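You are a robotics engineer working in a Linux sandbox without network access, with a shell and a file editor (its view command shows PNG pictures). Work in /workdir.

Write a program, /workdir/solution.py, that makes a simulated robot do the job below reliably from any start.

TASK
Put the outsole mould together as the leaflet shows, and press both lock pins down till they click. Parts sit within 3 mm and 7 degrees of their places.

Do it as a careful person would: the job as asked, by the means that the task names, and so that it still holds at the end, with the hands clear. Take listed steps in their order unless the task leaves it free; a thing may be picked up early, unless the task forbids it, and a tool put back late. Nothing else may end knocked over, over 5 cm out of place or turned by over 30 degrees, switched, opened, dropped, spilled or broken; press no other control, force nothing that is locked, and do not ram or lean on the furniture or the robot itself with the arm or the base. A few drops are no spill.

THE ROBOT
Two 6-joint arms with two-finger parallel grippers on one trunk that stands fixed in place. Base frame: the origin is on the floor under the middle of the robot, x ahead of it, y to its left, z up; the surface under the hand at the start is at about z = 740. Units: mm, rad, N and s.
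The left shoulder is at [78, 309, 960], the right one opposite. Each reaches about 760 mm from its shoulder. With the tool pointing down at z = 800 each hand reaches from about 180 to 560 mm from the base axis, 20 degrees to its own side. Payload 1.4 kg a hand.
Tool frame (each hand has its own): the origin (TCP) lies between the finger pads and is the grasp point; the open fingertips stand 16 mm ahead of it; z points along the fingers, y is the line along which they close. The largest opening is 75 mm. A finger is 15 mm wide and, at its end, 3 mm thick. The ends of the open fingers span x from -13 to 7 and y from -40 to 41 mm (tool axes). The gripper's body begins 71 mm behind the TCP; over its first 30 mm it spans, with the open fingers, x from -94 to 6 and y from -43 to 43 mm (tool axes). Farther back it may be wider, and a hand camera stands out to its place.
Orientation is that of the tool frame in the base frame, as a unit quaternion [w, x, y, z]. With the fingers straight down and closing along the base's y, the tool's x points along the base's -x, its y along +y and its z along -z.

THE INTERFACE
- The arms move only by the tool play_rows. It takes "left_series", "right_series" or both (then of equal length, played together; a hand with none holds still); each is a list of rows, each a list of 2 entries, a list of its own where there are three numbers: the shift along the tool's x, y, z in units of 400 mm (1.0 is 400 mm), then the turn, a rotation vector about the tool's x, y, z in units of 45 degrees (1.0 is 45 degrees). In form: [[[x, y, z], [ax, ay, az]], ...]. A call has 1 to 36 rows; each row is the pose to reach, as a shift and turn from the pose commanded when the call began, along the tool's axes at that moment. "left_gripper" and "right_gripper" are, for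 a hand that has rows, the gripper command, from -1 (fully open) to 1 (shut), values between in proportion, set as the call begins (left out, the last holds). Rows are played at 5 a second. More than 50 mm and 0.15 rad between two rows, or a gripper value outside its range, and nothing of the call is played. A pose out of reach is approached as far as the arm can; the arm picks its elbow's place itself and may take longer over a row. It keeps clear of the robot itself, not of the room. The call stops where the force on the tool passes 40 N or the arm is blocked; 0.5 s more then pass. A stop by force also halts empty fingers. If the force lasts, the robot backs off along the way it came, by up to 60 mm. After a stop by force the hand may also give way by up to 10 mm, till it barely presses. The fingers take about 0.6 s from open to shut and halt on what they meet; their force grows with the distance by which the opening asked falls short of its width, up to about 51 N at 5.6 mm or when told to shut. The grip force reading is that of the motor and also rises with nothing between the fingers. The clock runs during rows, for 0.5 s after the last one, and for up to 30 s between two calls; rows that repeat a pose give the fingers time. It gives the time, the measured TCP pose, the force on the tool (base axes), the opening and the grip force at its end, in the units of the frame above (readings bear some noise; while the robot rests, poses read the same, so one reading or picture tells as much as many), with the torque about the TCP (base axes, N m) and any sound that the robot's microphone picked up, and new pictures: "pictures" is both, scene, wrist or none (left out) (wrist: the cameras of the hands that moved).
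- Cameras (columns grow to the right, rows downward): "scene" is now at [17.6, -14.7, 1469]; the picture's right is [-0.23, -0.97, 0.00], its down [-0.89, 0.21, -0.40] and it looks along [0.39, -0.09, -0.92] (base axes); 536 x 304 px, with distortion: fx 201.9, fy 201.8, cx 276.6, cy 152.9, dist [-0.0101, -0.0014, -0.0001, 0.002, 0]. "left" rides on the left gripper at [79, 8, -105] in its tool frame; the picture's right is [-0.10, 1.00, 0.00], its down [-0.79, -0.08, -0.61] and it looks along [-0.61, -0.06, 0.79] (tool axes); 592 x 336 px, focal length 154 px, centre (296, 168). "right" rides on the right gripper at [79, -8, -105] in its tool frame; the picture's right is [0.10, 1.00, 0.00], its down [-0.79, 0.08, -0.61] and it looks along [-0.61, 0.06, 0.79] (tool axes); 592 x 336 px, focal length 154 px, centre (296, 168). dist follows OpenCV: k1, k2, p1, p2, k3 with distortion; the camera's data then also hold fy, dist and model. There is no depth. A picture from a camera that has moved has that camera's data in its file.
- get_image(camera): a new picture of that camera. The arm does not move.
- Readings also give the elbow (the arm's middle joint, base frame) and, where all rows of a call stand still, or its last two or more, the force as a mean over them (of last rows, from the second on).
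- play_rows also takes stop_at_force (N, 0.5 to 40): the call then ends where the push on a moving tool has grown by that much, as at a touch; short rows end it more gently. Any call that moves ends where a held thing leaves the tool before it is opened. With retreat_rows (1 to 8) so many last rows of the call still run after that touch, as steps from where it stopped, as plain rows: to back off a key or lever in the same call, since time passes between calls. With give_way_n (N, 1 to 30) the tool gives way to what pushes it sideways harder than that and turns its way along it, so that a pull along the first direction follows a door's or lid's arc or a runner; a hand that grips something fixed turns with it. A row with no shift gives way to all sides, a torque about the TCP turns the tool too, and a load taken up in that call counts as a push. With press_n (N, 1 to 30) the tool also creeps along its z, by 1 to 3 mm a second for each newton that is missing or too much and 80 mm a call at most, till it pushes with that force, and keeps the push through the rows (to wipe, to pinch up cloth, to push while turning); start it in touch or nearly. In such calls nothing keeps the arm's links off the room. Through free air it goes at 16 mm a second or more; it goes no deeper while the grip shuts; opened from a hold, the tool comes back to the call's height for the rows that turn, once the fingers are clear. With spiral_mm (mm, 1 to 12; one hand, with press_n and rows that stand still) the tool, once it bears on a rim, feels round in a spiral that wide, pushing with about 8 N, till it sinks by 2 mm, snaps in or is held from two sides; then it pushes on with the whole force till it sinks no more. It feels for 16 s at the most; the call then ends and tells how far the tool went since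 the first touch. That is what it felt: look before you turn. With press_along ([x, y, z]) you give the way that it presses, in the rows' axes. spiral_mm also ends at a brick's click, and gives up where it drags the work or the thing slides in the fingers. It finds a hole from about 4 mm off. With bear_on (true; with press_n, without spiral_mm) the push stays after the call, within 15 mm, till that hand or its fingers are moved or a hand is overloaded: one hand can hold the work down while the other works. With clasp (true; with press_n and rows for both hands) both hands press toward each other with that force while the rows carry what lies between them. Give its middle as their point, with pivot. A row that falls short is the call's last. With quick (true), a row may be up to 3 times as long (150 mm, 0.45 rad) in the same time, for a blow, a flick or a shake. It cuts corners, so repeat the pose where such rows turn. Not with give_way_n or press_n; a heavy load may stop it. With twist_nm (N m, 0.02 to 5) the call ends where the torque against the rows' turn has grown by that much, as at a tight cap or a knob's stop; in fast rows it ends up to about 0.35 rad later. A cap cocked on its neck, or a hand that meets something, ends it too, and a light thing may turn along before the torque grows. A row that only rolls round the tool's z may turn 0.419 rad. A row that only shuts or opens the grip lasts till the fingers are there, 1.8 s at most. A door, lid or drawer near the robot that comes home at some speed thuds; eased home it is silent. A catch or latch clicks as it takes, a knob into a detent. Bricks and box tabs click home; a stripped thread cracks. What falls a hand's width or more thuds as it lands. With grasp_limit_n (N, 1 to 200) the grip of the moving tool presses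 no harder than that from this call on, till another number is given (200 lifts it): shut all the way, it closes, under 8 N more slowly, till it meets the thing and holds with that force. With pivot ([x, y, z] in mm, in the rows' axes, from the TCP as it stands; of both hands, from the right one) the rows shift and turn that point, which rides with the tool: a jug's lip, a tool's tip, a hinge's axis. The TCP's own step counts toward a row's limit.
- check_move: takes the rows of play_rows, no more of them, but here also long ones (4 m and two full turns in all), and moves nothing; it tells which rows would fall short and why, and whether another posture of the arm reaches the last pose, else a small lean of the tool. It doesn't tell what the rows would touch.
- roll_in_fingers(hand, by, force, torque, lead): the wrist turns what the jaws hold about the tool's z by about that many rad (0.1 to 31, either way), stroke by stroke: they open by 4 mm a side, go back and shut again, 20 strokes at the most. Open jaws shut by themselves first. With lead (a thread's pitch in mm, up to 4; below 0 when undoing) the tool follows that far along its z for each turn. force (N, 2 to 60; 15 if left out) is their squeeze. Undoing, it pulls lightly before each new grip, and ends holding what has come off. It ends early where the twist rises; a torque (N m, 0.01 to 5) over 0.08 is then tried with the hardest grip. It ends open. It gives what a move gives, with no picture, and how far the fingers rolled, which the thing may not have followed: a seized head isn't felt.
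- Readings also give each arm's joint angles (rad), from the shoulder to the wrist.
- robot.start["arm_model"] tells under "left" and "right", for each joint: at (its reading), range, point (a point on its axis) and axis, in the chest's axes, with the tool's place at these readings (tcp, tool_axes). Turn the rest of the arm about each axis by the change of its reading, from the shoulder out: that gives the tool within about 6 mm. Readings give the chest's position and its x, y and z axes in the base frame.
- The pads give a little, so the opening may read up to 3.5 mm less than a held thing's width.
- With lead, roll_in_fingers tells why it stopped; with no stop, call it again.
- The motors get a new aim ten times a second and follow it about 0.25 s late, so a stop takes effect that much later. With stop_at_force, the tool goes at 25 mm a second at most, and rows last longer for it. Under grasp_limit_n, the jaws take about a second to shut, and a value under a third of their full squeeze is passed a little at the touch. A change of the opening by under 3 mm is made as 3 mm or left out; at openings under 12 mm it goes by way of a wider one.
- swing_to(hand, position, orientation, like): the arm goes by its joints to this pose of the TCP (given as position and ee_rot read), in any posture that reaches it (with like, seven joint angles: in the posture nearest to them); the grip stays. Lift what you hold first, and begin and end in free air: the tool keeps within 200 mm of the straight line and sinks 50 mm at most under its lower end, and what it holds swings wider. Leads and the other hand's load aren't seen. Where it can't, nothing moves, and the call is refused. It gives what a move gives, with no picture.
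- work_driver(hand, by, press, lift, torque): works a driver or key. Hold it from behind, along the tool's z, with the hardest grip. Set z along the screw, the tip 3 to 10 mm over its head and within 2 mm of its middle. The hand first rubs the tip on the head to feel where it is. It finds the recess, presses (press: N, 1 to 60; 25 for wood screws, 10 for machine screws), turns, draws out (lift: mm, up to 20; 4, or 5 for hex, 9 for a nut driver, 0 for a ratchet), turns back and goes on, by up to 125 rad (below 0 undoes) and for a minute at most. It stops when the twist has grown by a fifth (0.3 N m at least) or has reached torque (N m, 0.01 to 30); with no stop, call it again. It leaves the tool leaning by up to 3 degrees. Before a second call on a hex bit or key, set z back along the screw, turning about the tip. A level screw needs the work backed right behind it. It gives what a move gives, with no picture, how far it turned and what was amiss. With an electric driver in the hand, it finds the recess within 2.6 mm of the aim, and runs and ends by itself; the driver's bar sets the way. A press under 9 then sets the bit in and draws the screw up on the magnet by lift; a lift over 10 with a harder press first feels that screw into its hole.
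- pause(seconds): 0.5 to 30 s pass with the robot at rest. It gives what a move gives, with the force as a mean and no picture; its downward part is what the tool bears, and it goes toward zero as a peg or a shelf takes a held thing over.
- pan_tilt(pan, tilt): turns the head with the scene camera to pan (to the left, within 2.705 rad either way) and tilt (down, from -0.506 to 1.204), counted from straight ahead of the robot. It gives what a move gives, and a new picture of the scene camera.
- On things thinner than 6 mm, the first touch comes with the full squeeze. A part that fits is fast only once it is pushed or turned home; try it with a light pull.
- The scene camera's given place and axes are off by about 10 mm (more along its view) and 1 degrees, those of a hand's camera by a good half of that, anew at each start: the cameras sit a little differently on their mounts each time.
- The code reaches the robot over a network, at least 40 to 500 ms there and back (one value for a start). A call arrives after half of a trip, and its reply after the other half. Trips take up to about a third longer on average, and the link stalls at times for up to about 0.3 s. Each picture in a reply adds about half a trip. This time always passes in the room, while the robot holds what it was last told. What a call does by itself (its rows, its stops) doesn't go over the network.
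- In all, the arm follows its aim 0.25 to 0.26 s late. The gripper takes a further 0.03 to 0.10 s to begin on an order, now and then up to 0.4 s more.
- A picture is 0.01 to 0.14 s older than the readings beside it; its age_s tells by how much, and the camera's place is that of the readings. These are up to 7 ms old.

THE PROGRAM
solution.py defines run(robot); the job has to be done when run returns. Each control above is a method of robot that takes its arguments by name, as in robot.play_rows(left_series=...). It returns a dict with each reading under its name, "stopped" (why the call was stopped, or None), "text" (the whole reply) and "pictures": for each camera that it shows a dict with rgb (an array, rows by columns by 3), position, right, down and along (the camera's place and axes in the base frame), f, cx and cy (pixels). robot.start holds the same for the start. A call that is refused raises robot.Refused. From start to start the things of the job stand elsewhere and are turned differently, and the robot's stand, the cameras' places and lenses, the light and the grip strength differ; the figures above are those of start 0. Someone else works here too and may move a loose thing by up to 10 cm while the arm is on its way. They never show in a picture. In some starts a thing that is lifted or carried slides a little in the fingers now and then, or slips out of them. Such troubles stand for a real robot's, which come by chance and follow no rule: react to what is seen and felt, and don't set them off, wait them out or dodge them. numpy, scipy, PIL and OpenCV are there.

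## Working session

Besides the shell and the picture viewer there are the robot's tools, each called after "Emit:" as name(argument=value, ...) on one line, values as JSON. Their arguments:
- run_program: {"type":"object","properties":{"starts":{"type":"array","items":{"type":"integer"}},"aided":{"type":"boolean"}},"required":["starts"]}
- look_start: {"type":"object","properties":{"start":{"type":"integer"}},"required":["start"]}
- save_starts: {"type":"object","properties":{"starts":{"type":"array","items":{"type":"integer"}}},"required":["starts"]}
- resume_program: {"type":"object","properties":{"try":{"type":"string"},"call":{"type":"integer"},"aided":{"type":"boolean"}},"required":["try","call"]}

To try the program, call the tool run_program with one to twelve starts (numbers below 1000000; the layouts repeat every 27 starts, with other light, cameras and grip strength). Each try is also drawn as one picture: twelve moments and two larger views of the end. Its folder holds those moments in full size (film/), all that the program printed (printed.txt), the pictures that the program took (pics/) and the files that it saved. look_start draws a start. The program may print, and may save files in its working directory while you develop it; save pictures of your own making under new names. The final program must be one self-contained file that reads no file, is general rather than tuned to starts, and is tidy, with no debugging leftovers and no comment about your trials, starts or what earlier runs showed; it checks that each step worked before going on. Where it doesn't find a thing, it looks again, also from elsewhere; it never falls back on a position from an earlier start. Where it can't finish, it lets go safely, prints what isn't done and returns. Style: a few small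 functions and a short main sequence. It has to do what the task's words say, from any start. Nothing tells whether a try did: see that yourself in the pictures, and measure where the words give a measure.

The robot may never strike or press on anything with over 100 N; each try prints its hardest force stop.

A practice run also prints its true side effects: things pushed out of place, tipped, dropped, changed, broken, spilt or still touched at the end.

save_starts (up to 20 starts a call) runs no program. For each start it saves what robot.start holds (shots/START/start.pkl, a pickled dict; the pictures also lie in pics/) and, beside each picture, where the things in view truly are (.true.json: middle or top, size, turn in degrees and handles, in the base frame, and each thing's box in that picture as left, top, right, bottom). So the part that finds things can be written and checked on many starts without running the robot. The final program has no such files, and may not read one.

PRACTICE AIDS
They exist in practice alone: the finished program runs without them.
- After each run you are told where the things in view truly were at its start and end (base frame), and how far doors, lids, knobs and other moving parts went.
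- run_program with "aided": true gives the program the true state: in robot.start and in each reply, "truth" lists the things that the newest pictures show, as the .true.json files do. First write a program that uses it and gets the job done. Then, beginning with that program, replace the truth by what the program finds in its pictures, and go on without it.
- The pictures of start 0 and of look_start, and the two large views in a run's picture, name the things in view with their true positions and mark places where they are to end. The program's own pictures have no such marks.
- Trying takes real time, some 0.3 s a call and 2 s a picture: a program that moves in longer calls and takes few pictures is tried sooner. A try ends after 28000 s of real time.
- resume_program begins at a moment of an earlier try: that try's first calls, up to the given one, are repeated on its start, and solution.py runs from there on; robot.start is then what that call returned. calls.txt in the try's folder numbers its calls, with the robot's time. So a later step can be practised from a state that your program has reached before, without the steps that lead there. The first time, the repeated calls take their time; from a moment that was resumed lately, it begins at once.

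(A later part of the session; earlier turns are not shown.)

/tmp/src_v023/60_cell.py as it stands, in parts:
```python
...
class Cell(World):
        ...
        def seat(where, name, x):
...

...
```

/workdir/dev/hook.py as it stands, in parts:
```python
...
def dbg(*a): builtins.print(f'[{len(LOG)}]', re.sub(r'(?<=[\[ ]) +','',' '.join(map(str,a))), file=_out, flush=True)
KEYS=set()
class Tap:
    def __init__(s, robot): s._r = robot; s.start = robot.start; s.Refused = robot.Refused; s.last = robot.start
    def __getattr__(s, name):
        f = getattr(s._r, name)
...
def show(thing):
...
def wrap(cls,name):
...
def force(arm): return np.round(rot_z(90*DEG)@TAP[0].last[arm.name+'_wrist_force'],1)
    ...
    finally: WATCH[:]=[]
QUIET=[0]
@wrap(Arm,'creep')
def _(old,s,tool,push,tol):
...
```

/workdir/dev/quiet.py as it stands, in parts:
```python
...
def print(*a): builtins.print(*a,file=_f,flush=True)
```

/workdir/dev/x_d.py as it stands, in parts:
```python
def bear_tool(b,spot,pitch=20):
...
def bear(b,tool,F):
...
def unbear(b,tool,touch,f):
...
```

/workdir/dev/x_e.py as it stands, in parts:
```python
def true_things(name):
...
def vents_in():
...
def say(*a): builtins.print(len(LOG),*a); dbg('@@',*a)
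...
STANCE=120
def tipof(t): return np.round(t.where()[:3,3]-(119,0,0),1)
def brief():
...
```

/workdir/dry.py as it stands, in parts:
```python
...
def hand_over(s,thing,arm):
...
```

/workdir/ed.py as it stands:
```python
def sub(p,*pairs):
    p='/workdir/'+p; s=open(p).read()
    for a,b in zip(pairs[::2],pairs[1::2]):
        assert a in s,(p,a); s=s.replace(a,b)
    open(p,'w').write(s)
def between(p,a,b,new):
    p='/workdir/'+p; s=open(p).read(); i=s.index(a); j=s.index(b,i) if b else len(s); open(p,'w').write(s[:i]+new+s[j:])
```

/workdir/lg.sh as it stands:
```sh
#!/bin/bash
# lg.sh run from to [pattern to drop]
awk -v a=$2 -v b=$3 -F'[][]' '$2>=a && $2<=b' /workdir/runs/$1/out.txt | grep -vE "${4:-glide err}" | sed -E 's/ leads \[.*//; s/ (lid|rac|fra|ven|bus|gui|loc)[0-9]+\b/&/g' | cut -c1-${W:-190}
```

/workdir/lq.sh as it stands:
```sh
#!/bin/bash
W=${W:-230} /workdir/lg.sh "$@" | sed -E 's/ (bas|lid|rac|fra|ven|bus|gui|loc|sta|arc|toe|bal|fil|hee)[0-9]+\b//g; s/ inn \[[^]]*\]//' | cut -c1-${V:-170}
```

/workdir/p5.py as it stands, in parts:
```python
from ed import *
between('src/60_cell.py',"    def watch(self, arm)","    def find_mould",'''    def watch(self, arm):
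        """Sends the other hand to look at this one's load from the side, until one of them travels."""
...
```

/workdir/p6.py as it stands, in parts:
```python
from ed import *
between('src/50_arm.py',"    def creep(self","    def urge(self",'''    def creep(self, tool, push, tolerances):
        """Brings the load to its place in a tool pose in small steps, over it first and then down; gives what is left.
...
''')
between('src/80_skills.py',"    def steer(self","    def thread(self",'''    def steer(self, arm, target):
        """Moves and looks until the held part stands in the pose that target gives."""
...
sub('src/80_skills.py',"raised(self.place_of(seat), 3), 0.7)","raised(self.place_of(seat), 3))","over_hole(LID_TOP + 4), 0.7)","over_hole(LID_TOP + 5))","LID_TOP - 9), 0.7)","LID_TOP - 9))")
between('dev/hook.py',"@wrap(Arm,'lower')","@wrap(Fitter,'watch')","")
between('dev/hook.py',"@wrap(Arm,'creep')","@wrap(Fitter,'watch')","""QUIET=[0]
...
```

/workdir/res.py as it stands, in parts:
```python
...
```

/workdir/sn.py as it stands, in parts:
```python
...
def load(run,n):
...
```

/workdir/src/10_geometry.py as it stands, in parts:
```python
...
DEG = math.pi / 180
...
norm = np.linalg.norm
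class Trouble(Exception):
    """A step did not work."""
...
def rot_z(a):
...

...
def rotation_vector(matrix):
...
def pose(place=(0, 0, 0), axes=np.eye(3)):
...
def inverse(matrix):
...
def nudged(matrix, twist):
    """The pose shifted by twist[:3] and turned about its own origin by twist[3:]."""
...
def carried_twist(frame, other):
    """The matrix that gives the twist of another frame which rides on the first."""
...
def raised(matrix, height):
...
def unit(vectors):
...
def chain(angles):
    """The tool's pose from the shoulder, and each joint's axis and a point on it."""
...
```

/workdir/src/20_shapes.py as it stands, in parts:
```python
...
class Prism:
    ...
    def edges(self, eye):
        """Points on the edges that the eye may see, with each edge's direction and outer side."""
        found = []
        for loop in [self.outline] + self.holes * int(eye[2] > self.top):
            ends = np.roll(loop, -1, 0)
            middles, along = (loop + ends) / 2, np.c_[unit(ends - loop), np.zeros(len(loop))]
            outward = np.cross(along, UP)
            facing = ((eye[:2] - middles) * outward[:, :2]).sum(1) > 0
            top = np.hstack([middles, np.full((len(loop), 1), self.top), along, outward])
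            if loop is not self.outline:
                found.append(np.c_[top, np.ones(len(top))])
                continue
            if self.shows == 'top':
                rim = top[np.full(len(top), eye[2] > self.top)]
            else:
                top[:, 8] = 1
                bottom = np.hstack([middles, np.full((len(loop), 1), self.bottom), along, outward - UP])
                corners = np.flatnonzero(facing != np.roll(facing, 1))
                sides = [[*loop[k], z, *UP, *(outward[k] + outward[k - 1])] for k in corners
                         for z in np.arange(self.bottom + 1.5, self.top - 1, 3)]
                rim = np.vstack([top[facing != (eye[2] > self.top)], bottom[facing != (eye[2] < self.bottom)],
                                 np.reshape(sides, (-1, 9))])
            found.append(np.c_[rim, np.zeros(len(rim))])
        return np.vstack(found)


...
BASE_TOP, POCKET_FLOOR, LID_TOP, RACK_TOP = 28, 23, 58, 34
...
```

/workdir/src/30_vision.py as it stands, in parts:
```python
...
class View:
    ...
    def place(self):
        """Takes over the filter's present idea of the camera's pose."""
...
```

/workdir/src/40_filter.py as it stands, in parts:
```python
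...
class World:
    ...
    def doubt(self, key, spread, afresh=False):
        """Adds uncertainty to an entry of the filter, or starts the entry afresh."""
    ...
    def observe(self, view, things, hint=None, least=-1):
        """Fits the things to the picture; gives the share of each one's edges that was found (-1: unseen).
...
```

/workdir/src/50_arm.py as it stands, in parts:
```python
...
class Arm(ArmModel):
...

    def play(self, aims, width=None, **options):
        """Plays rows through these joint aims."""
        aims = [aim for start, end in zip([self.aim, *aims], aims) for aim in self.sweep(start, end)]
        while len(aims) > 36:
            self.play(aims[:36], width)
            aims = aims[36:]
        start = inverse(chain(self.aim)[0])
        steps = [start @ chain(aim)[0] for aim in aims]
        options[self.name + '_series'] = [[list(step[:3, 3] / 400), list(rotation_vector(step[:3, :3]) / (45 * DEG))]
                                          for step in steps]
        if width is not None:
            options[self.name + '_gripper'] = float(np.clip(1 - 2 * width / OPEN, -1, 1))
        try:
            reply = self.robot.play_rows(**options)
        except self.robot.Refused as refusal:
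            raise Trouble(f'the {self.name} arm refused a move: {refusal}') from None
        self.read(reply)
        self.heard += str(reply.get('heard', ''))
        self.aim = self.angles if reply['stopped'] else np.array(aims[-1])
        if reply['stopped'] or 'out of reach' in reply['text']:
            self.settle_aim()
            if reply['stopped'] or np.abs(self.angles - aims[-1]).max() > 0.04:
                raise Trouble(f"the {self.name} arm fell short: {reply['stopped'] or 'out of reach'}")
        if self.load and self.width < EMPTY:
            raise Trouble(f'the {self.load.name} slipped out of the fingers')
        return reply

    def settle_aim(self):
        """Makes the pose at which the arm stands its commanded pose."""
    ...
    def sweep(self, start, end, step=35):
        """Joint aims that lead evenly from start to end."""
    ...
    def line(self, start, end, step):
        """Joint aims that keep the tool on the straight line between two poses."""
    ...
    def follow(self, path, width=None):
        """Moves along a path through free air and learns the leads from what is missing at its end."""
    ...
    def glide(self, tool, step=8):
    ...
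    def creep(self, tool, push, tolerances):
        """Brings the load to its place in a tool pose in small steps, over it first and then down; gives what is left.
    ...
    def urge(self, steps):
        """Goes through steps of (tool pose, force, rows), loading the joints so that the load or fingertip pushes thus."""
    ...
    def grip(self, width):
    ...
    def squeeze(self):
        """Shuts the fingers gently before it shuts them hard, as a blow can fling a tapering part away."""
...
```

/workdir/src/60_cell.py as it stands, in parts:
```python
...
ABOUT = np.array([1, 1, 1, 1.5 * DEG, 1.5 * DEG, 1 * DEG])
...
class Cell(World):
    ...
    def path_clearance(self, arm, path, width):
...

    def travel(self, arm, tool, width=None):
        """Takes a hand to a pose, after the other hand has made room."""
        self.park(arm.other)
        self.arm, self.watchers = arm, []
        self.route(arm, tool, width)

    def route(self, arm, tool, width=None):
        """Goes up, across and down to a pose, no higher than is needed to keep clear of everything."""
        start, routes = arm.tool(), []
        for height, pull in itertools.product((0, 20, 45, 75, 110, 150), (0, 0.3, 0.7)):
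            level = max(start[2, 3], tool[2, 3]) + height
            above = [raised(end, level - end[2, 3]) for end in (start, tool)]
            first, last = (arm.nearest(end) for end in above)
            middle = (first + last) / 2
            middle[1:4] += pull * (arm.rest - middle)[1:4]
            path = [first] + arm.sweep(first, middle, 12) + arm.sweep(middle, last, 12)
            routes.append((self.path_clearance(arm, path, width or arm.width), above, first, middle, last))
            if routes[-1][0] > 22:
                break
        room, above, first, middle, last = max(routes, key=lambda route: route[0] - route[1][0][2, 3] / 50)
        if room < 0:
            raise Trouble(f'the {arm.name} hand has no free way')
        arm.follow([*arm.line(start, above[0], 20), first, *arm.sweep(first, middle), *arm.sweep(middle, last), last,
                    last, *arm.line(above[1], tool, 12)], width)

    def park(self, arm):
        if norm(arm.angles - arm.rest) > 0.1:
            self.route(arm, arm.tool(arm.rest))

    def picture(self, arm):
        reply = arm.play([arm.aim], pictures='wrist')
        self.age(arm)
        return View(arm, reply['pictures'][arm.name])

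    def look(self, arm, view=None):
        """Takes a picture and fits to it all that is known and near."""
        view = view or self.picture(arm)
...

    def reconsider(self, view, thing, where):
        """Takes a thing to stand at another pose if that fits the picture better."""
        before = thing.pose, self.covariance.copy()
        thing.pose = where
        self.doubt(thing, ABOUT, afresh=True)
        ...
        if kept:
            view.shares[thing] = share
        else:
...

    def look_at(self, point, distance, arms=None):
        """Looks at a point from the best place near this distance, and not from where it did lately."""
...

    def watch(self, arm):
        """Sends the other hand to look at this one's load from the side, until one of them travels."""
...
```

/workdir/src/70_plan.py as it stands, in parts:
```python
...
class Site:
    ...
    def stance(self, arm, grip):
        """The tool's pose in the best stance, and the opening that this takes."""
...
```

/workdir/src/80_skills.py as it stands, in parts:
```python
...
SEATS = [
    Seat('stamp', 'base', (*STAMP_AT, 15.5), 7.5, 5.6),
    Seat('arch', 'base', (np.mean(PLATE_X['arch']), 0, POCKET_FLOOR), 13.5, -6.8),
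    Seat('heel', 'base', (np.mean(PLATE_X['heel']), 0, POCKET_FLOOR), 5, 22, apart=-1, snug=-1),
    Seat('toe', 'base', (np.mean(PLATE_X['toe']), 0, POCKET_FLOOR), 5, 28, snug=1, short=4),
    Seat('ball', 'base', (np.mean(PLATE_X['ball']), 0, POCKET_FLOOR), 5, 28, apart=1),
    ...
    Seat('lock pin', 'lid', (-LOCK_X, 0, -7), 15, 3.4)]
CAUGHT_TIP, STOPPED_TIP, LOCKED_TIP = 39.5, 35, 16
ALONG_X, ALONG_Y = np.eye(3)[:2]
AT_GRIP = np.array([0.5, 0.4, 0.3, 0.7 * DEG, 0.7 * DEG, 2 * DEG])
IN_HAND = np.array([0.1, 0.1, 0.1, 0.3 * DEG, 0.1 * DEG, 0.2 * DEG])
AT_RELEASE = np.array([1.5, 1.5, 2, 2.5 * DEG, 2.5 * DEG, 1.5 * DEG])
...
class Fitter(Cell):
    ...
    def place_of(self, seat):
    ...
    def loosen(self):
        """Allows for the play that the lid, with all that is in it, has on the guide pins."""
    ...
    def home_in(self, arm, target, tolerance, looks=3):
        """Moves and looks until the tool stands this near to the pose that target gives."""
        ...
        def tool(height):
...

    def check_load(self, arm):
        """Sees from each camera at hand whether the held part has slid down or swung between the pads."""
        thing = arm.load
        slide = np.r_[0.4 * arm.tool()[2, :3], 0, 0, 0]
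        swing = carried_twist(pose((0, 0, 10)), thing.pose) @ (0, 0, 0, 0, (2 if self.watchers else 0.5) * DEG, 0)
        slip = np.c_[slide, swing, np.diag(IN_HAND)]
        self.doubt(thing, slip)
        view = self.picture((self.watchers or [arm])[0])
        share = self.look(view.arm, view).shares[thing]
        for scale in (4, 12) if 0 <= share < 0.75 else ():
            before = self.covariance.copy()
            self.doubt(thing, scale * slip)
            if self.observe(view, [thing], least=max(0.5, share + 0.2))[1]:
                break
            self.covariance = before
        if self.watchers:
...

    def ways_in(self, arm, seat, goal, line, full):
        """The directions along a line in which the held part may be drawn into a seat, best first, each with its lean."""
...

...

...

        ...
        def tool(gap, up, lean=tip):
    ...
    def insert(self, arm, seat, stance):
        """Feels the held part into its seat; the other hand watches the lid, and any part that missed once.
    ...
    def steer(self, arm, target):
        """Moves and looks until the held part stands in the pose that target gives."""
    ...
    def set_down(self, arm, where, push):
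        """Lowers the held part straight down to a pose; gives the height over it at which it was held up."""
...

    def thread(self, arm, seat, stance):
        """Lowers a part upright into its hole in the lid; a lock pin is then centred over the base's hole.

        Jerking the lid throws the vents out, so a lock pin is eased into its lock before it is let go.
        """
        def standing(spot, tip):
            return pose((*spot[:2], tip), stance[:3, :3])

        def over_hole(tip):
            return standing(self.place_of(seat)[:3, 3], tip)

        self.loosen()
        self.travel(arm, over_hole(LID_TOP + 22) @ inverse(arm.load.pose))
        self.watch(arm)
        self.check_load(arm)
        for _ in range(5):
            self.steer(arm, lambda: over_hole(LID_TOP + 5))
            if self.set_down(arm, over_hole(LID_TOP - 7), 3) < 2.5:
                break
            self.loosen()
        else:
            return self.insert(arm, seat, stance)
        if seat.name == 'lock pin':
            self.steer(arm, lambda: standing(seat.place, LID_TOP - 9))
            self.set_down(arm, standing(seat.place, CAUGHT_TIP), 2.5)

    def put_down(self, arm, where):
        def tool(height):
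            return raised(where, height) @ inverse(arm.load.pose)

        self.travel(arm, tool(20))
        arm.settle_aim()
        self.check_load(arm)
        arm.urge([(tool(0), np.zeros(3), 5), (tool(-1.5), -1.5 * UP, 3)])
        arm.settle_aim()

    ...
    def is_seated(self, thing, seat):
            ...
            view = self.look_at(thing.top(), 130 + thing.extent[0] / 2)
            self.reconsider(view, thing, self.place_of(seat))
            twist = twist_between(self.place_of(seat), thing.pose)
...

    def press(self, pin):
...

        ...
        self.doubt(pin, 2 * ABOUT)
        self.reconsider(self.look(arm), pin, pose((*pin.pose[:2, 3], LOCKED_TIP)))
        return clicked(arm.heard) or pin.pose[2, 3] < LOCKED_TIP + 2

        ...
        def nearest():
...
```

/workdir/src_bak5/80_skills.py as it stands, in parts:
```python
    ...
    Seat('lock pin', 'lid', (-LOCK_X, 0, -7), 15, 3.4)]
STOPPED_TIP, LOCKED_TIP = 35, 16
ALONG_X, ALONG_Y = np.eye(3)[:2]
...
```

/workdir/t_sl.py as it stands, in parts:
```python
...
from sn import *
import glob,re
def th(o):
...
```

```bash
cd /workdir; sed -i 's/^import glob,re$/import glob,re,os/' t_sl.py; python3 - <<'E'
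import sys; sys.path.insert(0,'/workdir')
from ed import sub
sub('src/20_shapes.py',"for z in np.arange(self.bottom + 1.5, self.top - 1, 3)]","for z in np.arange(self.bottom + 1.5, self.top - 1, max((self.top - self.bottom) / 8, 3))]")
E
time python3 t_sl.py '07[345]*' 'guide' | cut -c1-200 | awk 'length>0' | head -90
```

```text
073_start0  -100 91 86 91 85 -100 -100 86
  451l guide pin [-1. -1. -3.]->[-0. -1. -1.] [78]
 100 72! 78
073_start10 
073_start17  85 60! 83 81 91 90 -100
  467l guide pin [-0. -1. -1.]->[-1. -2. -3.] [74, 78, 68]
  469l guide pin [-1. -1. -4.]->[ 0. -0.  0.] [48, 100]
 90 93 -100
073_start18  -100 81 78 96 75 89 -100 75 99 99 77 -100
074_start10 
074_start14  90 87 84 85 83 80 -100 73! 100 100 100 98
074_start15  -100 83 65! 83 76 84 -100 87 61! 96 94 69!
074_start17  83 85 74! 77 57! 86 92 78 98 83 97 89
075_start10  -100 56! 73! 67! 71! -100 -100
  523l guide pin [-1. -2.  9.]->[-1. -2.  5.] [58, 71, 91]
  525l guide pin [-0. -3.  7.]->[-0. -2.  9.] [74, 70, 73]
  528l guide pin [-1. -2. 10.]->[-1. -3.  3.] [70, 65, 94]
  533l guide pin [-1. -2.  8.]->[-1. -2.  2.] [69, 69, 92]
  538l guide pin [-1. -2.  8.]->[-1. -2.  1.] [67, 72, 92]
  542l guide pin [ -6. -19.  -4.]->[ -6. -19.  -4.] [-100]
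  547r guide pin [ -5. -19.   1.]->[ -5. -20.   6.] [36, 37, 32, 65, 54, 59]
  548l guide pin [ -5. -19.  -0.]->[ -5. -19.   4.] [5, 70]
  551l guide pin [ -5. -19.   1.]->[ -5. -18.   5.] [5, 71]
  555r guide pin [ -6. -20.  -8.]->[ -5. -19.  -8.] [-100, -100, -100, -100]
  556l guide pin [ -6. -19.  -7.]->[ -6. -19.  -7.] [-100]
  560r guide pin [ -5. -17. -10.]->[ -4. -15.  -7.] [10, 21, 33, 30, 19, 47]
  561l guide pin [ -5. -16. -10.]->[ -4. -17. -11.] [9, 27, 34]
  566l guide pin [ -5. -17. -11.]->[ -5. -17. -10.] [13, 33, 38]
  570r guide pin [ -6. -20.  -4.]->[ -6. -22.  -5.] [-100, -100, -100, -100]
  571l guide pin [ -6. -20.  -4.]->[ -6. -20.  -5.] [-100]
  575l guide pin [ -5. -21.  -5.]->[ -6. -20.  -6.] [4, 26, 28]
  579r guide pin [ -6. -22.  -8.]->[ -6. -22.  -7.] [23, 28, 34, 48, 33, 33]
  580l guide pin [ -6. -22.  -8.]->[ -6. -22.  -8.] [18, 22, 36]
  585l guide pin [ -7. -21.  -9.]->[ -7. -21.  -9.] [28, 25, 26]
  588l guide pin [ -6. -21.  -8.]->[ -7. -22.  -9.] [18, 14, 42]
  592r guide pin [ -6. -22. -12.]->[ -6. -22. -12.] [-100, -100, -100, -100]
  593l guide pin [ -6. -21. -12.]->[ -6. -21. -11.] [-100]
  597r guide pin [ -5. -17. -16.]->[ -5. -16. -15.] [24, 28, 31, 38, 29, 35]
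  598l guide pin [ -5. -16. -16.]->[ -5. -16. -16.] [13, 22, 31]
  601l guide pin [ -5. -17. -16.]->[ -5. -17. -17.] [36, 38, 45]
  605r guide pin [ -8. -21. -13.]->[ -7. -19. -13.] [-100, -100, -100, -100]
  606l guide pin [ -8. -21. -13.]->[ -7. -21. -13.] [-100]
  610l guide pin [ -7. -23. -10.]->[ -7. -22. -10.] [7, 7, 28]
  614r guide pin [ -6. -22.  -8.]->[-10. -27.  -8.] [29, 29, 37, 29, 31, 41]
  615l guide pin [ -7. -24.  -8.]->[ -7. -24.  -8.] [20, 24, 36]
  620l guide pin [ -8. -24. -11.]->[ -9. -22.  -9.] [14, 48, 59]
  624r guide pin [ -6. -21. -14.]->[ -6. -22. -14.] [-100, -100, -100, -100]
  625l guide pin [ -7. -22. -14.]->[ -7. -22. -14.] [-100]
  629l guide pin [ -8. -24. -11.]->[ -8. -24. -11.] [8, 11, 27]
  633r guide pin [ -8. -23. -11.]->[ -8. -24. -11.] [24, 25, 37, 26, 27, 38]
  634l guide pin [ -7. -23. -11.]->[ -7. -23. -10.] [18, 36, 41]
  639l guide pin [ -8. -22. -10.]->[ -7. -22.  -7.] [12, 58]
  644l guide pin [ -8. -23. -11.]->[ -8. -23. -10.] [41, 43, 48]
  648r guide pin [ -8. -21. -13.]->[ -7. -21. -13.] [-100, -100, -100, -100]
  649l guide pin [ -8. -21. -12.]->[ -8. -21. -13.] [-100]
  657l guide pin [ -6. -21. -14.]->[ -7. -21. -14.] [11, 6, 11]
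 41! 46! 48! 75! 83 100 95 99 89 -100
075_start13  -100 83 95 99 84 97 -100 64! 90 86 78 -100
075_start14  -100 85 93 92 84 70! -100 89 65! 100 83 92
075_start19  -100 94 91 80 85 90 100 92
  443l guide pin [-1. -1. -3.]->[-0. -1. -1.] [82]
 58! 100 91
real	1m35.489s
user	2m35.873s
sys	0m2.865s
```

```bash
cd /workdir; cat > e.py <<'E'
from ed import *
between('src/80_skills.py',"    def check_load(self, arm):","    def ways_in(",'''    def check_load(self, arm):
        """Sees from each camera at hand whether the held part has slid down or swung between the pads."""
        thing = arm.load
        slide = np.r_[-arm.tool()[2, :3], 0, 0, 0]
        swing = carried_twist(pose((0, 0, 10)), thing.pose) @ (0, 0, 0, 0, (2 if self.watchers else 0.5) * DEG, 0)
        slip = np.c_[0.4 * slide, swing, np.diag(IN_HAND)]
        self.doubt(thing, slip)
        view = self.picture((self.watchers or [arm])[0])
        if 0 <= self.look(view.arm, view).shares[thing] < 0.75:
            guesses = [(nudged(thing.pose, far * slide), scale * slip) for far, scale in ((0, 4), (0, 12), (5, 4), (10, 4))]
            self.reconsider(view, thing, guesses, max(0.5, view.shares[thing] + 0.2))
        if self.watchers:
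            self.look(arm)

''')
between('src/60_cell.py',"    def reconsider(self","    def look_at(",'''    def reconsider(self, view, thing, guesses, least):
        """Fits a thing anew from the best of these guesses of pose and spread, if more than least of its edges show."""
        before = thing.pose, self.covariance

        def fit(guess, least=2):
            thing.pose, self.covariance = guess[0], before[1].copy()
            self.doubt(thing, guess[1], afresh=not thing.holder)
            return self.observe(view, [thing], least=least)

        (share,), kept = fit(max(guesses, key=fit), least)
        if kept:
            view.shares[thing] = share
        else:
            thing.pose, self.covariance = before

''')
sub('src/80_skills.py',"self.reconsider(view, thing, self.place_of(seat))","self.reconsider(view, thing, [(self.place_of(seat), ABOUT)], max(view.shares[thing] + 0.1, 0.3))",
"        self.reconsider(self.look(arm), pin, pose((*pin.pose[:2, 3], LOCKED_TIP)))\n",
"        view = self.look(arm)\n        self.reconsider(view, pin, [(pose((*pin.pose[:2, 3], LOCKED_TIP)), ABOUT)], max(view.shares[pin] + 0.1, 0.3))\n")
E
python3 e.py; time python3 t_sl.py '07[345]*' 'guide' | cut -c1-200 | awk 'length>0' | grep -v "^  [56][4-9][0-9][lr] guide pin \[ *-[5-9]\|^  6[0-5]" | head -90
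```

```text
073_start0  -100 91 86 91 85 -100 -100 86
  451l guide pin [-1. -1. -3.]->[-0. -1. -1.] [78]
 100 72! 78
073_start10 
073_start17  85
  434l guide pin [1. 0. 1.]->[-0. -1. -6.] [60, 63, 71, 91, 72, 91]
 83 81 91 90 -100
  467l guide pin [-0. -1. -1.]->[-1. -2. -3.] [74, 78, 68, 87, 83, 87]
  469l guide pin [-1. -1. -4.]->[ 0. -0.  0.] [48, 100, 100, 41, 47, 100]
 90 93 -100
073_start18  -100 81 78 96 75 89 -100 75 99 99 77 -100
074_start10 
074_start14  90 87 84 85 83 80 -100
  466l guide pin [ 0. -0. -1.]->[-0. -1. -6.] [73, 73, 98, 99, 75, 99]
 100 100 100 98
074_start15  -100 83 65! 83 76 84 -100 87 61! 96 94 69!
074_start17  83 85 74! 77 57! 86 92 78 98 83 97 89
075_start10  -100 56! 73! 67! 71! -100 -100
  523l guide pin [-1. -2.  9.]->[-0. -1. -0.] [58, 71, 91, 94, 99, 99]
  525l guide pin [-0. -3.  7.]->[-0. -1.  1.] [74, 70, 74, 75, 100, 100]
  528l guide pin [-1. -2. 10.]->[-1. -2.  3.] [70, 65, 94, 94, 72, 94]
  533l guide pin [-1. -2.  8.]->[-1. -2.  2.] [69, 69, 92, 88, 78, 92]
  538l guide pin [-1. -2.  8.]->[-1. -2.  1.] [67, 72, 92, 88, 60, 92]
 41! 46! 48! 75! 83 100 95 99 89 -100
075_start13  -100 83 95 99 84 97 -100 64! 90 86 78 -100
075_start14  -100 85 93 92 84 70! -100 89 65! 100 83 92
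075_start19  -100 94 91 80 85 90 100 92
  443l guide pin [-1. -1. -3.]->[-0. -1. -1.] [82]
 58! 100 91
real	1m47.205s
user	2m55.863s
sys	0m2.137s
```

```bash
cd /workdir; cat > e.py <<'E'
from ed import *
sub('src/80_skills.py',"""            guesses = [(nudged(thing.pose, far * slide), scale * slip) for far, scale in ((0, 4), (0, 12), (5, 4), (10, 4))]
""","""            guesses = [(nudged(thing.pose, far * slide), 4 * slip) for far in (0, -5, 5, 10)] + [(thing.pose, 12 * slip)]
""")
E
python3 e.py; (python3 t_sl.py '075_start1[03]' '^(?!guide)' > v/a.txt &  python3 t_sl.py '075_start1[49]' '^(?!guide)' > v/b.txt; wait); cat v/a.txt v/b.txt | awk 'length>0' | cut -c1-160 | head -90
```

```text
Still running in the background as job /tmp/bash_jobs.1000/3fb7df1623db (pid 16323).
```

```bash
cd /workdir; ls /tmp/bash_jobs.1000/3fb7df1623db; cat /tmp/bash_jobs.1000/3fb7df1623db/rc; pgrep -af t_sl.py; cat v/a.txt v/b.txt | awk 'length>0' | cut -c1-160 | head -90; grep -n "guesses" src/*.py
```

```text
pid
rc
stderr
stdout
waiter
0
075_start10  87 67! 65! 81! 74! 81 86 63! 69! 71! 51! 70! 79 81 70! 61! 60! 66! 55! 78 78 86 -100 59! 64! 56! 92! 75! 72! 59! 58! 59! 24! 89! 86 95! 95! 93! 56!
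  808l lid [-1. -0.  8.]->[-0. -0.  0.] [11, 12, 45, 18, 79, 79, 79, 79]
 56! 73! 79 50! 69! 53! 70! 57! 82 36! 86! 52! 92! -100 84 0! 90 0! 85 100 90 0! 93! 0! 91! 55! 55! 63! 50! 63! 83 46! 87 53! 97 60! 64! 60! 71! 48! 80
  1101r lock pin [1. 1. 0.]->[ 1.  2. -4.] [44, 37, 58, 57, 60, 58, 60, 60]
 61! 82 52! 82 57! 84 60!
075_start13  100 100 100 98 100 -100 96 94 66! 58! 72! 71! 91 67! 63! 82 70! 100 98 100 94 79 81 60! 59! 72! 55! 88 91 61! 61! 57! 95 96 96 67! 86 86 100 100 10
  476l lid [ 3. -0.  1.]->[ 4. -0.  0.] [53, 53, 55, 49, 43, 31, 55, 55]
  481r lid [ 3.  1. -1.]->[1. 1. 0.] [78, 79]
 55! 81 56! 95 86 85 94! 99 98! 88 99! 88 84 70! 87 59! 79 100 100 58!
075_start14  94 100 85 84 71! -100 75! 73! 48! 57! 68! 70! 89 87 79 60! 77 61! 70! 86 -100 88 85 51! 55! 60! 38! 65! 71!
  247r ball [-3.  4.  2.]->[-2.  3.  3.] [96]
 94 85 67! 79! 76 68! 71! 72! 64! 76 67! 79 78 79 67! 80 84 84 72! 77 80 71! 71! 70! 72! 77 70! 77 77! 86 70! 86 64! -100 84
  534r vent [-1.  1.  3.]->[-1. -0.  2.] [58, 73, 49, 13, 15, 55, 73, 64]
 79! 60! 84! 55! 79! 100 89 3! 86! 37! 94! 84 74!
  627l lock pin [ 3.  1. -1.]->[ 3.  1. -1.] [77]
 43! 40!
  653l lock pin [-2.  0.  0.]->[-4. -0. -2.] [85, 85]
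 76
  659l lock pin [-1.  3.  1.]->[-0.  1.  0.] [84, 82]
 65! 74! 69! 83 75 63! 84 92 67! 63!
  754r lock pin [-2.  3.  0.]->[-3.  1. -1.] [79, 79, 79, 81]
  755l lock pin [-1. -0.  0.]->[1. 3. 1.] [68, 68, 88, 88, 79, 36, 93, 93]
 79! 67! 89! 79! 79! 82! 52! 60! 64! 64! 67! 15! 59! 46! 49!
  886r vent [-2. -2. -1.]->[-2. -2. -1.] [7, 14, -100, 4, 5, 8, 14, 7]
 47! 11!
  892l vent [-1. -0.  4.]->[-1. -0.  1.] [54, 50, 43, 51, 48, 0, 52, 52]
 18! 51! 40! 38!
075_start19  100 100 95 96
  63r stamp [-3.  1. -0.]->[-2.  1. -0.] [94]
 -100 69! 69! 71! 89 88 66! 74! 71! 75
  153r heel [ 0.  6. -1.]->[-0.  6. -0.] [76]
  155r heel [-0.  7.  1.]->[-0.  7.  1.] [74, 86, 71, 73, 2, 87, 87]
 46! 93 85 64! 87 74! 90 89 100 99 83! 67! 53! 66! 62! 50!
  279r toe [-2.  3.  2.]->[-1.  1.  0.] [54, 52, 55, 54, 10, 55, 55]
 62! 48! 83 86 88 76
  319l ball [-3. -0. -1.]->[-4. -0. -0.] [69, 79, 82, 82, 54, 85, 85]
 -100 96 96 75! 70! 50!
  364l filler [-3.  0.  1.]->[-1. -1.  1.] [73, 73, 44, 22, 42, 73, 73]
 -100 78 63! 26! 75 66! 70! 74! 64! 67! 57! 77 85 84 82 84 87 69! 75 65! 76 82 90 84 90 96 83! 100 86 15! 89 31! 94 100 85 32! 95 10! 90 58! 73! 70! 42! 54! 64!
  714r lock pin [-3. -0.  0.]->[-3.  2. -1.] [57, 83, 71, 72, 30, 80, 83]
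 89 65! 85 63! 54! 64! 66! 72! 75! 81 68! 73!
  810r lock pin [ 0. -0. -1.]->[-0.  0.  4.] [59, 59, 59, 78, 46, 29, 83, 83, 79, 74]
 74!
src/60_cell.py:105:    def reconsider(self, view, thing, guesses, least):
src/60_cell.py:106:        """Fits a thing anew from the best of these guesses of pose and spread, if more than least of its edges show."""
src/60_cell.py:114:        (share,), kept = fit(max(guesses, key=fit), least)
src/80_skills.py:123:            guesses = [(nudged(thing.pose, far * slide), 4 * slip) for far in (0, -5, 5, 10)] + [(thing.pose, 12 * slip)]
src/80_skills.py:124:            self.reconsider(view, thing, guesses, max(0.5, view.shares[thing] + 0.2))
```

```bash
cd /workdir; cat > e.py <<'E'
from ed import *
sub('src/80_skills.py',"max(0.5, view.shares[thing] + 0.2))","0.42 + 0.72 * view.shares[thing])")
between('src/80_skills.py',"    def thread(self, arm, seat, stance):","    def put_down(",'''    def thread(self, arm, seat, stance):
        """Lowers a part upright into its hole in the lid."""
        def over_hole(height):
            return pose((*self.place_of(seat)[:2, 3], LID_TOP + height), stance[:3, :3])

        self.loosen()
        self.travel(arm, over_hole(22) @ inverse(arm.load.pose))
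        self.watch(arm)
        self.check_load(arm)
        for _ in range(5):
            self.steer(arm, lambda: over_hole(5))
            if self.set_down(arm, over_hole(-7), 3) < 2.5:
                break
            self.loosen()
        else:
            return self.insert(arm, seat, stance)
        if seat.name == 'lock pin':
            self.centre_lid(arm, seat, stance)

    def centre_lid(self, arm, seat, stance):
        """Shifts the lid by the lock pin that stands in it, until its hole is over the one in the base.

        The lock snatches the falling pin into line, and a lid that is jerked along throws its vents out.
        """
        for _ in range(7):
            self.loosen()
            self.check_load(arm)
            off = ((self.place_of(seat) + arm.load.where())[:2, 3]) / 2 - seat.place[:2]
            if norm(off) < 0.55:
                break
            where = pose((*(seat.place[:2] - 0.4 * unit(off)), LID_TOP - 7), stance[:3, :3])
            arm.creep(where @ inverse(arm.load.pose), 2.5, (0.55, 0.55, 2))

''')
sub('src/80_skills.py',"CAUGHT_TIP, STOPPED_TIP, LOCKED_TIP = 39.5, 35, 16","STOPPED_TIP, LOCKED_TIP = 35, 16")
sub('src/50_arm.py','''        start = inverse(chain(self.aim)[0])
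        steps = [start @ chain(aim)[0] for aim in aims]
        options[self.name + '_series'] = [[list(step[:3, 3] / 400), list(rotation_vector(step[:3, :3]) / (45 * DEG))]
                                          for step in steps]
''','',
"reply = self.robot.play_rows(**options)","reply = self.robot.play_rows(**self.rows(aims), **options)",
'''    def play(self, aims, width=None, **options):''','''    def rows(self, aims):
        start = inverse(chain(self.aim)[0])
        steps = [start @ chain(aim)[0] for aim in aims]
        return {self.name + '_series': [[list(step[:3, 3] / 400), list(rotation_vector(step[:3, :3]) / (45 * DEG))]
                                        for step in steps]}

    def is_parked(self):
        return norm(self.angles - self.rest) < 0.1

    def meets_other(self, path):
        """Asks the robot whether the other arm is in the way of a path."""
        if self.other.is_parked():
            return False
        with contextlib.suppress(self.robot.Refused):
            return 'other arm' in self.robot.check_move(**self.rows(path[::-(len(path) // 36 + 1)][::-1]))['text']

    def play(self, aims, width=None, **options):''')
between('src/60_cell.py',"    def travel(self, arm","    def picture(",'''    def travel(self, arm, tool, width=None):
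        """Takes a hand to a pose, after the other hand has made room."""
        try:
            self.park(arm.other)
        except Trouble:
            self.park(arm)
            self.park(arm.other)
        self.arm, self.watchers = arm, []
        self.route(arm, tool, width)

    def route(self, arm, tool, width=None):
        """Goes up, across and down to a pose, no higher than is needed to keep clear of everything."""
        start, routes = arm.tool(), []
        for height, pull in itertools.product((0, 20, 45, 75, 110, 150), (0, 0.3, 0.7)):
            level = max(start[2, 3], tool[2, 3]) + height
            above = [raised(end, level - end[2, 3]) for end in (start, tool)]
            first, last = (arm.nearest(end) for end in above)
            middle = (first + last) / 2
            middle[1:4] += pull * (arm.rest - middle)[1:4]
            across = [first, *arm.sweep(first, middle, 12), *arm.sweep(middle, last, 12)]
            room = self.path_clearance(arm, across, width or arm.width)
            path = [*arm.line(start, above[0], 20), first, *arm.sweep(first, middle), *arm.sweep(middle, last),
                    last, last, *arm.line(above[1], tool, 12)]
            if room >= 0 and not arm.meets_other(path):
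                routes.append((room - level / 50, path))
                if room > 22:
                    break
        if not routes:
            raise Trouble(f'the {arm.name} hand has no free way')
        arm.follow(max(routes, key=lambda route: route[0])[1], width)

    def park(self, arm):
        if not arm.is_parked():
            self.route(arm, arm.tool(arm.rest))

''')
sub('dev/hook.py',"QUIET=[0]\n",'''@wrap(Fitter,'centre_lid')
def _(old,s,arm,seat,stance):
    old(s,arm,seat,stance); dbg('== centred hole',np.round((s.place_of(seat)[:3,3]-seat.place)[:2],2),'pin',np.round(arm.load.where()[:3,3]-(seat.place[0],0,0),2),watch())
@wrap(Arm,'meets_other')
def _(old,s,path):
    r=old(s,path)
    if r: dbg('== meets other',s.name)
    return r
QUIET=[0]
''')
E
python3 e.py; cat > dev/x_f.py <<'E'
def drops(c,n,seat=13):
    a=c.arm; t=a.load; s=SEATS[seat]; R=rot_z(STANCE*DEG); stance=pose(axes=R); rng=np.random.default_rng(len(c.things)+n)
    def st(d,tip): return pose((s.place[0]+d[0],d[1],tip),R)
    c.thread(a,s,stance)
    for k in range(n):
        say(k,'centred',np.round((c.place_of(s)[:3,3]-s.place)[:2],1),tipof(t),brief())
        p=t.pose.copy(); w=a.width; c.hand_over(t,None); a.grip(w+8); say(k,'   dropped',brief())
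        if vents_in()<2: break
        z=max(q[2]-30 for q,x in true_things('lock pin'))
        t.pose=st((0,0),z-1); c.doubt(t,AT_RELEASE/2); c.look(a)
        a.glide(t.pose@inverse(p)); a.glide(t.pose@inverse(p)); a.squeeze(); c.hand_over(t,a); c.doubt(t,AT_GRIP*2); c.look(a)
        a.creep(st((0,0),50.5)@inverse(t.pose),10,(9,9,1.5)); c.check_load(a)
        if vents_in()<2: say('lost on lifting'); break
        d=rot_z(rng.uniform(0,6.3))[:,0]
        a.urge([(st(2*d,51)@inverse(t.pose),2.5*d,6)]); a.settle_aim(); say(k+1,'pushed',np.round(d[:2],1),brief())
        c.centre_lid(a,s,stance)
E
cat dev/x_c.py dev/x_f.py > dev/x_e.py; X=dev/x_e.py python3 res.py 075_start14 "('thread',13)" "drops(c,8)"
```

```text
resume 075_start14 at call 650
```

Emit:
resume_program(try="075_start14", call=650, aided=true)

```text
start 14: the program ran to its end; ended at 1422 s after 77 calls; force stops 0; side effects: md vent0 on the floor; picture: runs/081_start14/film.png
truly, at the start (base frame, mm): heel tread plate middle [378.0, -275.0, 752.0], turned 41.0 degrees; arch tread plate middle [460.0, -121.0, 747.0], turned -156.0 degrees; ball tread plate middle [527.0, -187.0, 747.0], turned -165.0 degrees; toe tread plate middle [617.0, -355.0, 747.0], turned -85.0 degrees; size stamp middle [470.0, -232.0, 750.0], turned -168.0 degrees; heel filler middle [662.0, 129.0, 745.0], turned 74.0 degrees; mould frame middle [424.0, 82.0, 751.0], turned -100.0 degrees; mould lid middle [526.0, 306.0, 755.0], turned 3.0 degrees; guide pin middle [617.0, 385.0, 782.0], turned -90.0 degrees; air vent middle [403.0, 385.0, 776.0], turned -90.0 degrees; guide pin middle [577.0, 385.0, 782.0], turned -90.0 degrees; air vent middle [369.0, 385.0, 776.0], turned -90.0 degrees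; pouring bush middle [443.0, 385.0, 779.0], turned -90.0 degrees; lock pin middle [733.0, 386.0, 750.0], turned -66.0 degrees; lock pin middle [446.0, 439.0, 750.0], turned -51.0 degrees; yellow sandal middle [427.0, 645.0, 760.0], turned -5.0 degrees
truly, at the end (base frame, mm): mould frame middle [546.0, 60.0, 779.0], turned -90.0 degrees; mould lid middle [547.0, 59.0, 805.0], turned -90.0 degrees; guide pin middle [547.0, 154.0, 780.0], turned -124.0 degrees; air vent middle [249.0, 84.0, 221.0], turned -13.0 degrees; guide pin middle [547.0, -34.0, 780.0], turned -126.0 degrees; air vent middle [588.0, 125.0, 778.0], turned 62.0 degrees; pouring bush middle [547.0, 95.0, 803.0], turned -164.0 degrees; lock pin middle [547.0, -61.0, 807.0], turned -164.0 degrees; lock pin middle [446.0, 439.0, 750.0], turned -51.0 degrees; mould leaflet middle [832.0, 72.0, 873.0], turned -101.0 degrees
truly, parts that move: shoe box lid flap turns from 90 (shut) to 0 (open) degrees: 0 at the start, 0 to 0 on the way, 0 at the end
49 0 centred [ 0. -0.] [-0.1 -0.3 50.9] lo(120,0,52)t0 f(0,-1) l(0,-1) v(59,-1)t0y-134 v(-66,-1)t0y-164 g1,1
50 0    dropped lo(120,-1,43)t1 f(0,-1) l(0,-1) v(59,-1)t0y-134 v(-66,-1)t0y-164 g1,1
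68 1 pushed [ 0.6 -0.8] lo(121,-3,51)t1 f(0,-1) l(1,-1) v(59,-2)t0y-134 v(-65,-1)t0y-165 g1,3
76 1 centred [-0.2 -0. ] [-0.1  0.1 50.2] lo(120,-1,52)t0 f(0,-1) l(1,-1) v(59,-1)t0y-134 v(-65,-1)t0y-164 g1,3
77 1    dropped lo(121,0,37)t4 f(0,-1) l(1,0) v(-23,-290)t92y-2 v(-65,41)t180y62 g0,1
```

```bash
cd /workdir; cat > dev/x_f.py <<'E'
def helddrops(c,n,F=25,spot=(4,1,80),seed=1):
    a=c.arm; t=a.load; s=SEATS[13]; R=rot_z(STANCE*DEG); stance=pose(axes=R); rng=np.random.default_rng(seed)
    def st(d,tip): return pose((s.place[0]+d[0],d[1],tip),R)
    c.centre_lid=lambda *x:None
    c.thread(a,s,stance); b=a.other; tool=bear_tool(b,spot)
    c.route(b,tool(25),0); b.settle_aim(); c.look(b); c.home_in(b,lambda:tool(7),1)
    for k in range(n):
        d=rot_z(rng.uniform(0,6.3))[:,0]
        a.urge([(st(2*d,51)@inverse(t.pose),2.2*d,6)]); a.settle_aim()
        c.home_in(b,lambda:tool(6),1,1)
        bear(b,tool,F); say(k,'held',np.round(d[:2],1),brief(),force(b))
        p=t.pose.copy(); w=a.width; c.hand_over(t,None); a.grip(w+8); say(k,'  drop',brief())
        unbear(b,tool,0,0); say(k,'  free',brief())
        if vents_in()<2: break
        z=max(q[2]-30 for q,x in true_things('lock pin'))
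        t.pose=st((0,0),z-1); c.doubt(t,AT_RELEASE/2); c.look(a)
        a.glide(t.pose@inverse(p)); a.glide(t.pose@inverse(p)); a.squeeze(); c.hand_over(t,a); c.doubt(t,AT_GRIP*2); c.look(a)
        a.creep(st((0,0),51)@inverse(t.pose),10,(9,9,1.5)); c.check_load(a)
        if vents_in()<2: say('lost on lifting'); break
E
cat dev/x_c.py dev/x_d.py dev/x_f.py > dev/x_e.py; X=dev/x_e.py python3 res.py 075_start14 "('thread',13)" "helddrops(c,8)"
```

```text
resume 075_start14 at call 650
```

Emit:
resume_program(try="075_start14", call=650, aided=true)

```text
start 14: the program ran to its end; ended at 1402 s after 61 calls; force stops 0; side effects: md lock0 is still touched; picture: runs/082_start14/film.png
truly, at the start (base frame, mm): heel tread plate middle [378.0, -275.0, 752.0], turned 41.0 degrees; arch tread plate middle [460.0, -121.0, 747.0], turned -156.0 degrees; ball tread plate middle [527.0, -187.0, 747.0], turned -165.0 degrees; toe tread plate middle [617.0, -355.0, 747.0], turned -85.0 degrees; size stamp middle [470.0, -232.0, 750.0], turned -168.0 degrees; heel filler middle [662.0, 129.0, 745.0], turned 74.0 degrees; mould frame middle [424.0, 82.0, 751.0], turned -100.0 degrees; mould lid middle [526.0, 306.0, 755.0], turned 3.0 degrees; guide pin middle [617.0, 385.0, 782.0], turned -90.0 degrees; air vent middle [403.0, 385.0, 776.0], turned -90.0 degrees; guide pin middle [577.0, 385.0, 782.0], turned -90.0 degrees; air vent middle [369.0, 385.0, 776.0], turned -90.0 degrees; pouring bush middle [443.0, 385.0, 779.0], turned -90.0 degrees; lock pin middle [733.0, 386.0, 750.0], turned -66.0 degrees; lock pin middle [446.0, 439.0, 750.0], turned -51.0 degrees; yellow sandal middle [427.0, 645.0, 760.0], turned -5.0 degrees
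truly, at the end (base frame, mm): mould frame middle [546.0, 60.0, 779.0], turned -90.0 degrees; mould lid middle [545.0, 60.0, 805.0], turned -90.0 degrees; guide pin middle [546.0, 154.0, 780.0], turned -124.0 degrees; air vent middle [546.0, 2.0, 800.0], turned -133.0 degrees; guide pin middle [547.0, -34.0, 780.0], turned -130.0 degrees; air vent middle [545.0, 127.0, 800.0], turned -164.0 degrees; pouring bush middle [546.0, 96.0, 803.0], turned -165.0 degrees; lock pin middle [547.0, -59.0, 799.0], turned -165.0 degrees; lock pin middle [446.0, 439.0, 750.0], turned -51.0 degrees; mould leaflet middle [832.0, 72.0, 873.0], turned -101.0 degrees
truly, parts that move: shoe box lid flap turns from 90 (shut) to 0 (open) degrees: 0 at the start, 0 to 0 on the way, 0 at the end
52 0 held [-1.  -0.1] lo(117,0,52)t1 f(0,-1) l(-1,0) v(58,-0)t0y-134 v(-67,1)t0y-164 g1,1 [0.8 0.9 8. ]
53 0   drop lo(118,0,43)t2 f(0,-1) l(-1,0) v(58,-0)t0y-134 v(-67,1)t0y-164 g1,1
55 0   free lo(117,-2,36)t6 f(-1,-1) l(-1,-2) v(57,-2)t0y-134 v(-68,-2)t0y-164 g2,2
<run_path>.Trouble: the right arm fell short: stopped in row 1 (right hand): the held thing left the tool; the commanded pose is now the measured one
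```

```bash
cd /workdir; V=260 ./lq.sh 082_start14 40 62 | tail -32; python3 - <<'E'
import pickle
st,L=pickle.load(open('/workdir/runs/082_start14/log.pkl','rb'))
for n in (51,52,53,54,55): print(n,L[n-1][0],L[n-1][2]['text'][:420].replace('\n',' | '),'\n',L[n-1][2]['left_wrist_force'],L[n-1][2]['left_position'])
E
```

```text
[43] look l [3. 1. 104.] q3 -0.9 | lock pin [118.6 -1.4 51. ] up [-0. 0.] yaw 120.1 err [0.3 -0.3 -1. ]
[44]  urge lag [-2.1 -1.2 -0. ] [-0.2 0.3 0.2] F [4.5 -4.3 1.2] lock pin [114.5 -1.5 51. ] up [0.3 0.2] yaw 120.2 err [-2.6 -0.4 -0. ] 
[50] look l [7. 2. 105.] q3 -0.9 | lock pin [115.8 -2. 50.2] up [0.1 0.3] yaw 120.1 err [-1.5 -0.8 -0.8]
[51]  urge lag [-0.3 0. 2.5] [0.3 -0.2 0. ] F [3.2 5.2 0.5] T [4.2 2. 98.9] 
[52] t: 1390.2
left_position: [559.1, 53.3, 829.1]
[52] @@ 0 held [-1. -0.1] lo(117,0,52)t1 f(0,-1) l(-1,0) v(58,-0)t0y-134 v(-67,1)t0y-164 g1,1 [0.8 0.9 8. ]
[53]  grip 26.5 moved [-0.4 0.5 0.7] w 26.3 T [119.1 -7.3 114.9]
[53] @@ 0 drop lo(118,0,43)t2 f(0,-1) l(-1,0) v(58,-0)t0y-134 v(-67,1)t0y-164 g1,1
[55] @@ 0 free lo(117,-2,36)t6 f(-1,-1) l(-1,-2) v(57,-2)t0y-134 v(-68,-2)t0y-164 g2,2
[56] look r [120. -7. 114.] q3 0.2 | 
[60] STOPPED stopped in row 1 (right hand): the held thing left the tool; the commanded pose is now the measured one
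[61] TROUBLE the right arm fell short: stopped in row 1 (right hand): the held thing left the tool; the commanded pose is now the measured one
[61] *a,**k:f(old,s,*a,**k))
51 play_rows t: 1385.6 | left_position: [550.2, 58.1, 838.7] | left_ee_rot: [0.164, 0.216, 0.962, -0.044] | left_wrist_force: [5.2, -3.2, 0.5] | left_torque: [0.03, 0.07, 0.02] | left_width: 0.0 | left_grasp_force: 42.8 | left_joint angles: [0.454, 1.103, 0.0, 0.703, 0.995, 1.562, 0.014] | left_elbow: [290.1, 188.0, 1079.2] | right_position: [545.3, -62.7, 843.2] | right_ee_rot: [0.411, -0.258, 0.866, 0.117] | right_wrist_force: [-0.5, -0.2, 0.2] | righ 
 [5.2, -3.2, 0.5] [550.2, 58.1, 838.7]
52 play_rows t: 1390.2 | left_position: [559.1, 53.3, 829.1] | left_ee_rot: [0.2, 0.214, 0.955, -0.053] | left_wrist_force: [0.9, -0.8, 8.0] | left_mean force: [1.69, -1.53, 15.35] | left_still pressing with: 25 | left_torque: [0.04, 0.09, 0.05] | left_width: 0.0 | left_grasp_force: 42.7 | left_joint angles: [0.456, 1.049, 0.0, 0.862, 0.813, 1.562, 0.016] | left_elbow: [282.9, 191.0, 1092.0] | right_position: [545.9, -63.2, 843.4] | right_ee_rot: [0.412 
 [0.9, -0.8, 8.0] [559.1, 53.3, 829.1]
53 play_rows t: 1392.0 | left_position: [566.2, 50.7, 812.3] | left_ee_rot: [0.21, 0.214, 0.953, -0.054] | left_wrist_force: [-1.7, 0.3, 17.8] | left_mean force: [-1.76, 0.53, 16.56] | left_still pressing with: 25 | left_torque: [0.06, 0.09, 0.04] | left_width: 0.0 | left_grasp_force: 42.5 | left_joint angles: [0.454, 1.08, 0.0, 0.873, 0.752, 1.564, 0.014] | left_elbow: [287.2, 189.0, 1084.0] | right_position: [545.5, -62.4, 843.5] | right_ee_rot: [0.41 
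 [-1.7, 0.3, 17.8] [566.2, 50.7, 812.3]
54 swing_to t: 1392.9 | left_position: [564.2, 51.4, 816.1] | left_ee_rot: [0.206, 0.215, 0.953, -0.053] | left_wrist_force: [0.9, 0.0, -1.0] | left_torque: [-0.06, 0.02, -0.02] | left_width: 0.0 | left_grasp_force: 42.6 | left_joint angles: [0.456, 1.075, 0.0, 0.864, 0.775, 1.564, 0.014] | left_elbow: [287.0, 189.0, 1085.1] | right_position: [545.4, -62.3, 843.5] | right_ee_rot: [0.411, -0.259, 0.866, 0.118] | right_wrist_force: [0.5, 0.5, -0.1] | rig 
 [0.9, 0.0, -1.0] [564.2, 51.4, 816.1]
55 play_rows t: 1394.7 | left_position: [550.2, 58.0, 844.2] | left_ee_rot: [0.161, 0.217, 0.962, -0.042] | left_wrist_force: [-4.0, 2.7, -0.3] | left_torque: [-0.04, -0.04, -0.01] | left_width: 0.0 | left_grasp_force: 42.6 | left_joint angles: [0.456, 1.121, 0.0, 0.649, 1.04, 1.564, 0.012] | left_elbow: [291.1, 187.0, 1075.0] | right_position: [545.4, -62.3, 843.5] | right_ee_rot: [0.411, -0.259, 0.866, 0.118] | right_wrist_force: [0.5, 0.0, 0.0] | rig 
 [-4.0, 2.7, -0.3] [550.2, 58.0, 844.2]
```

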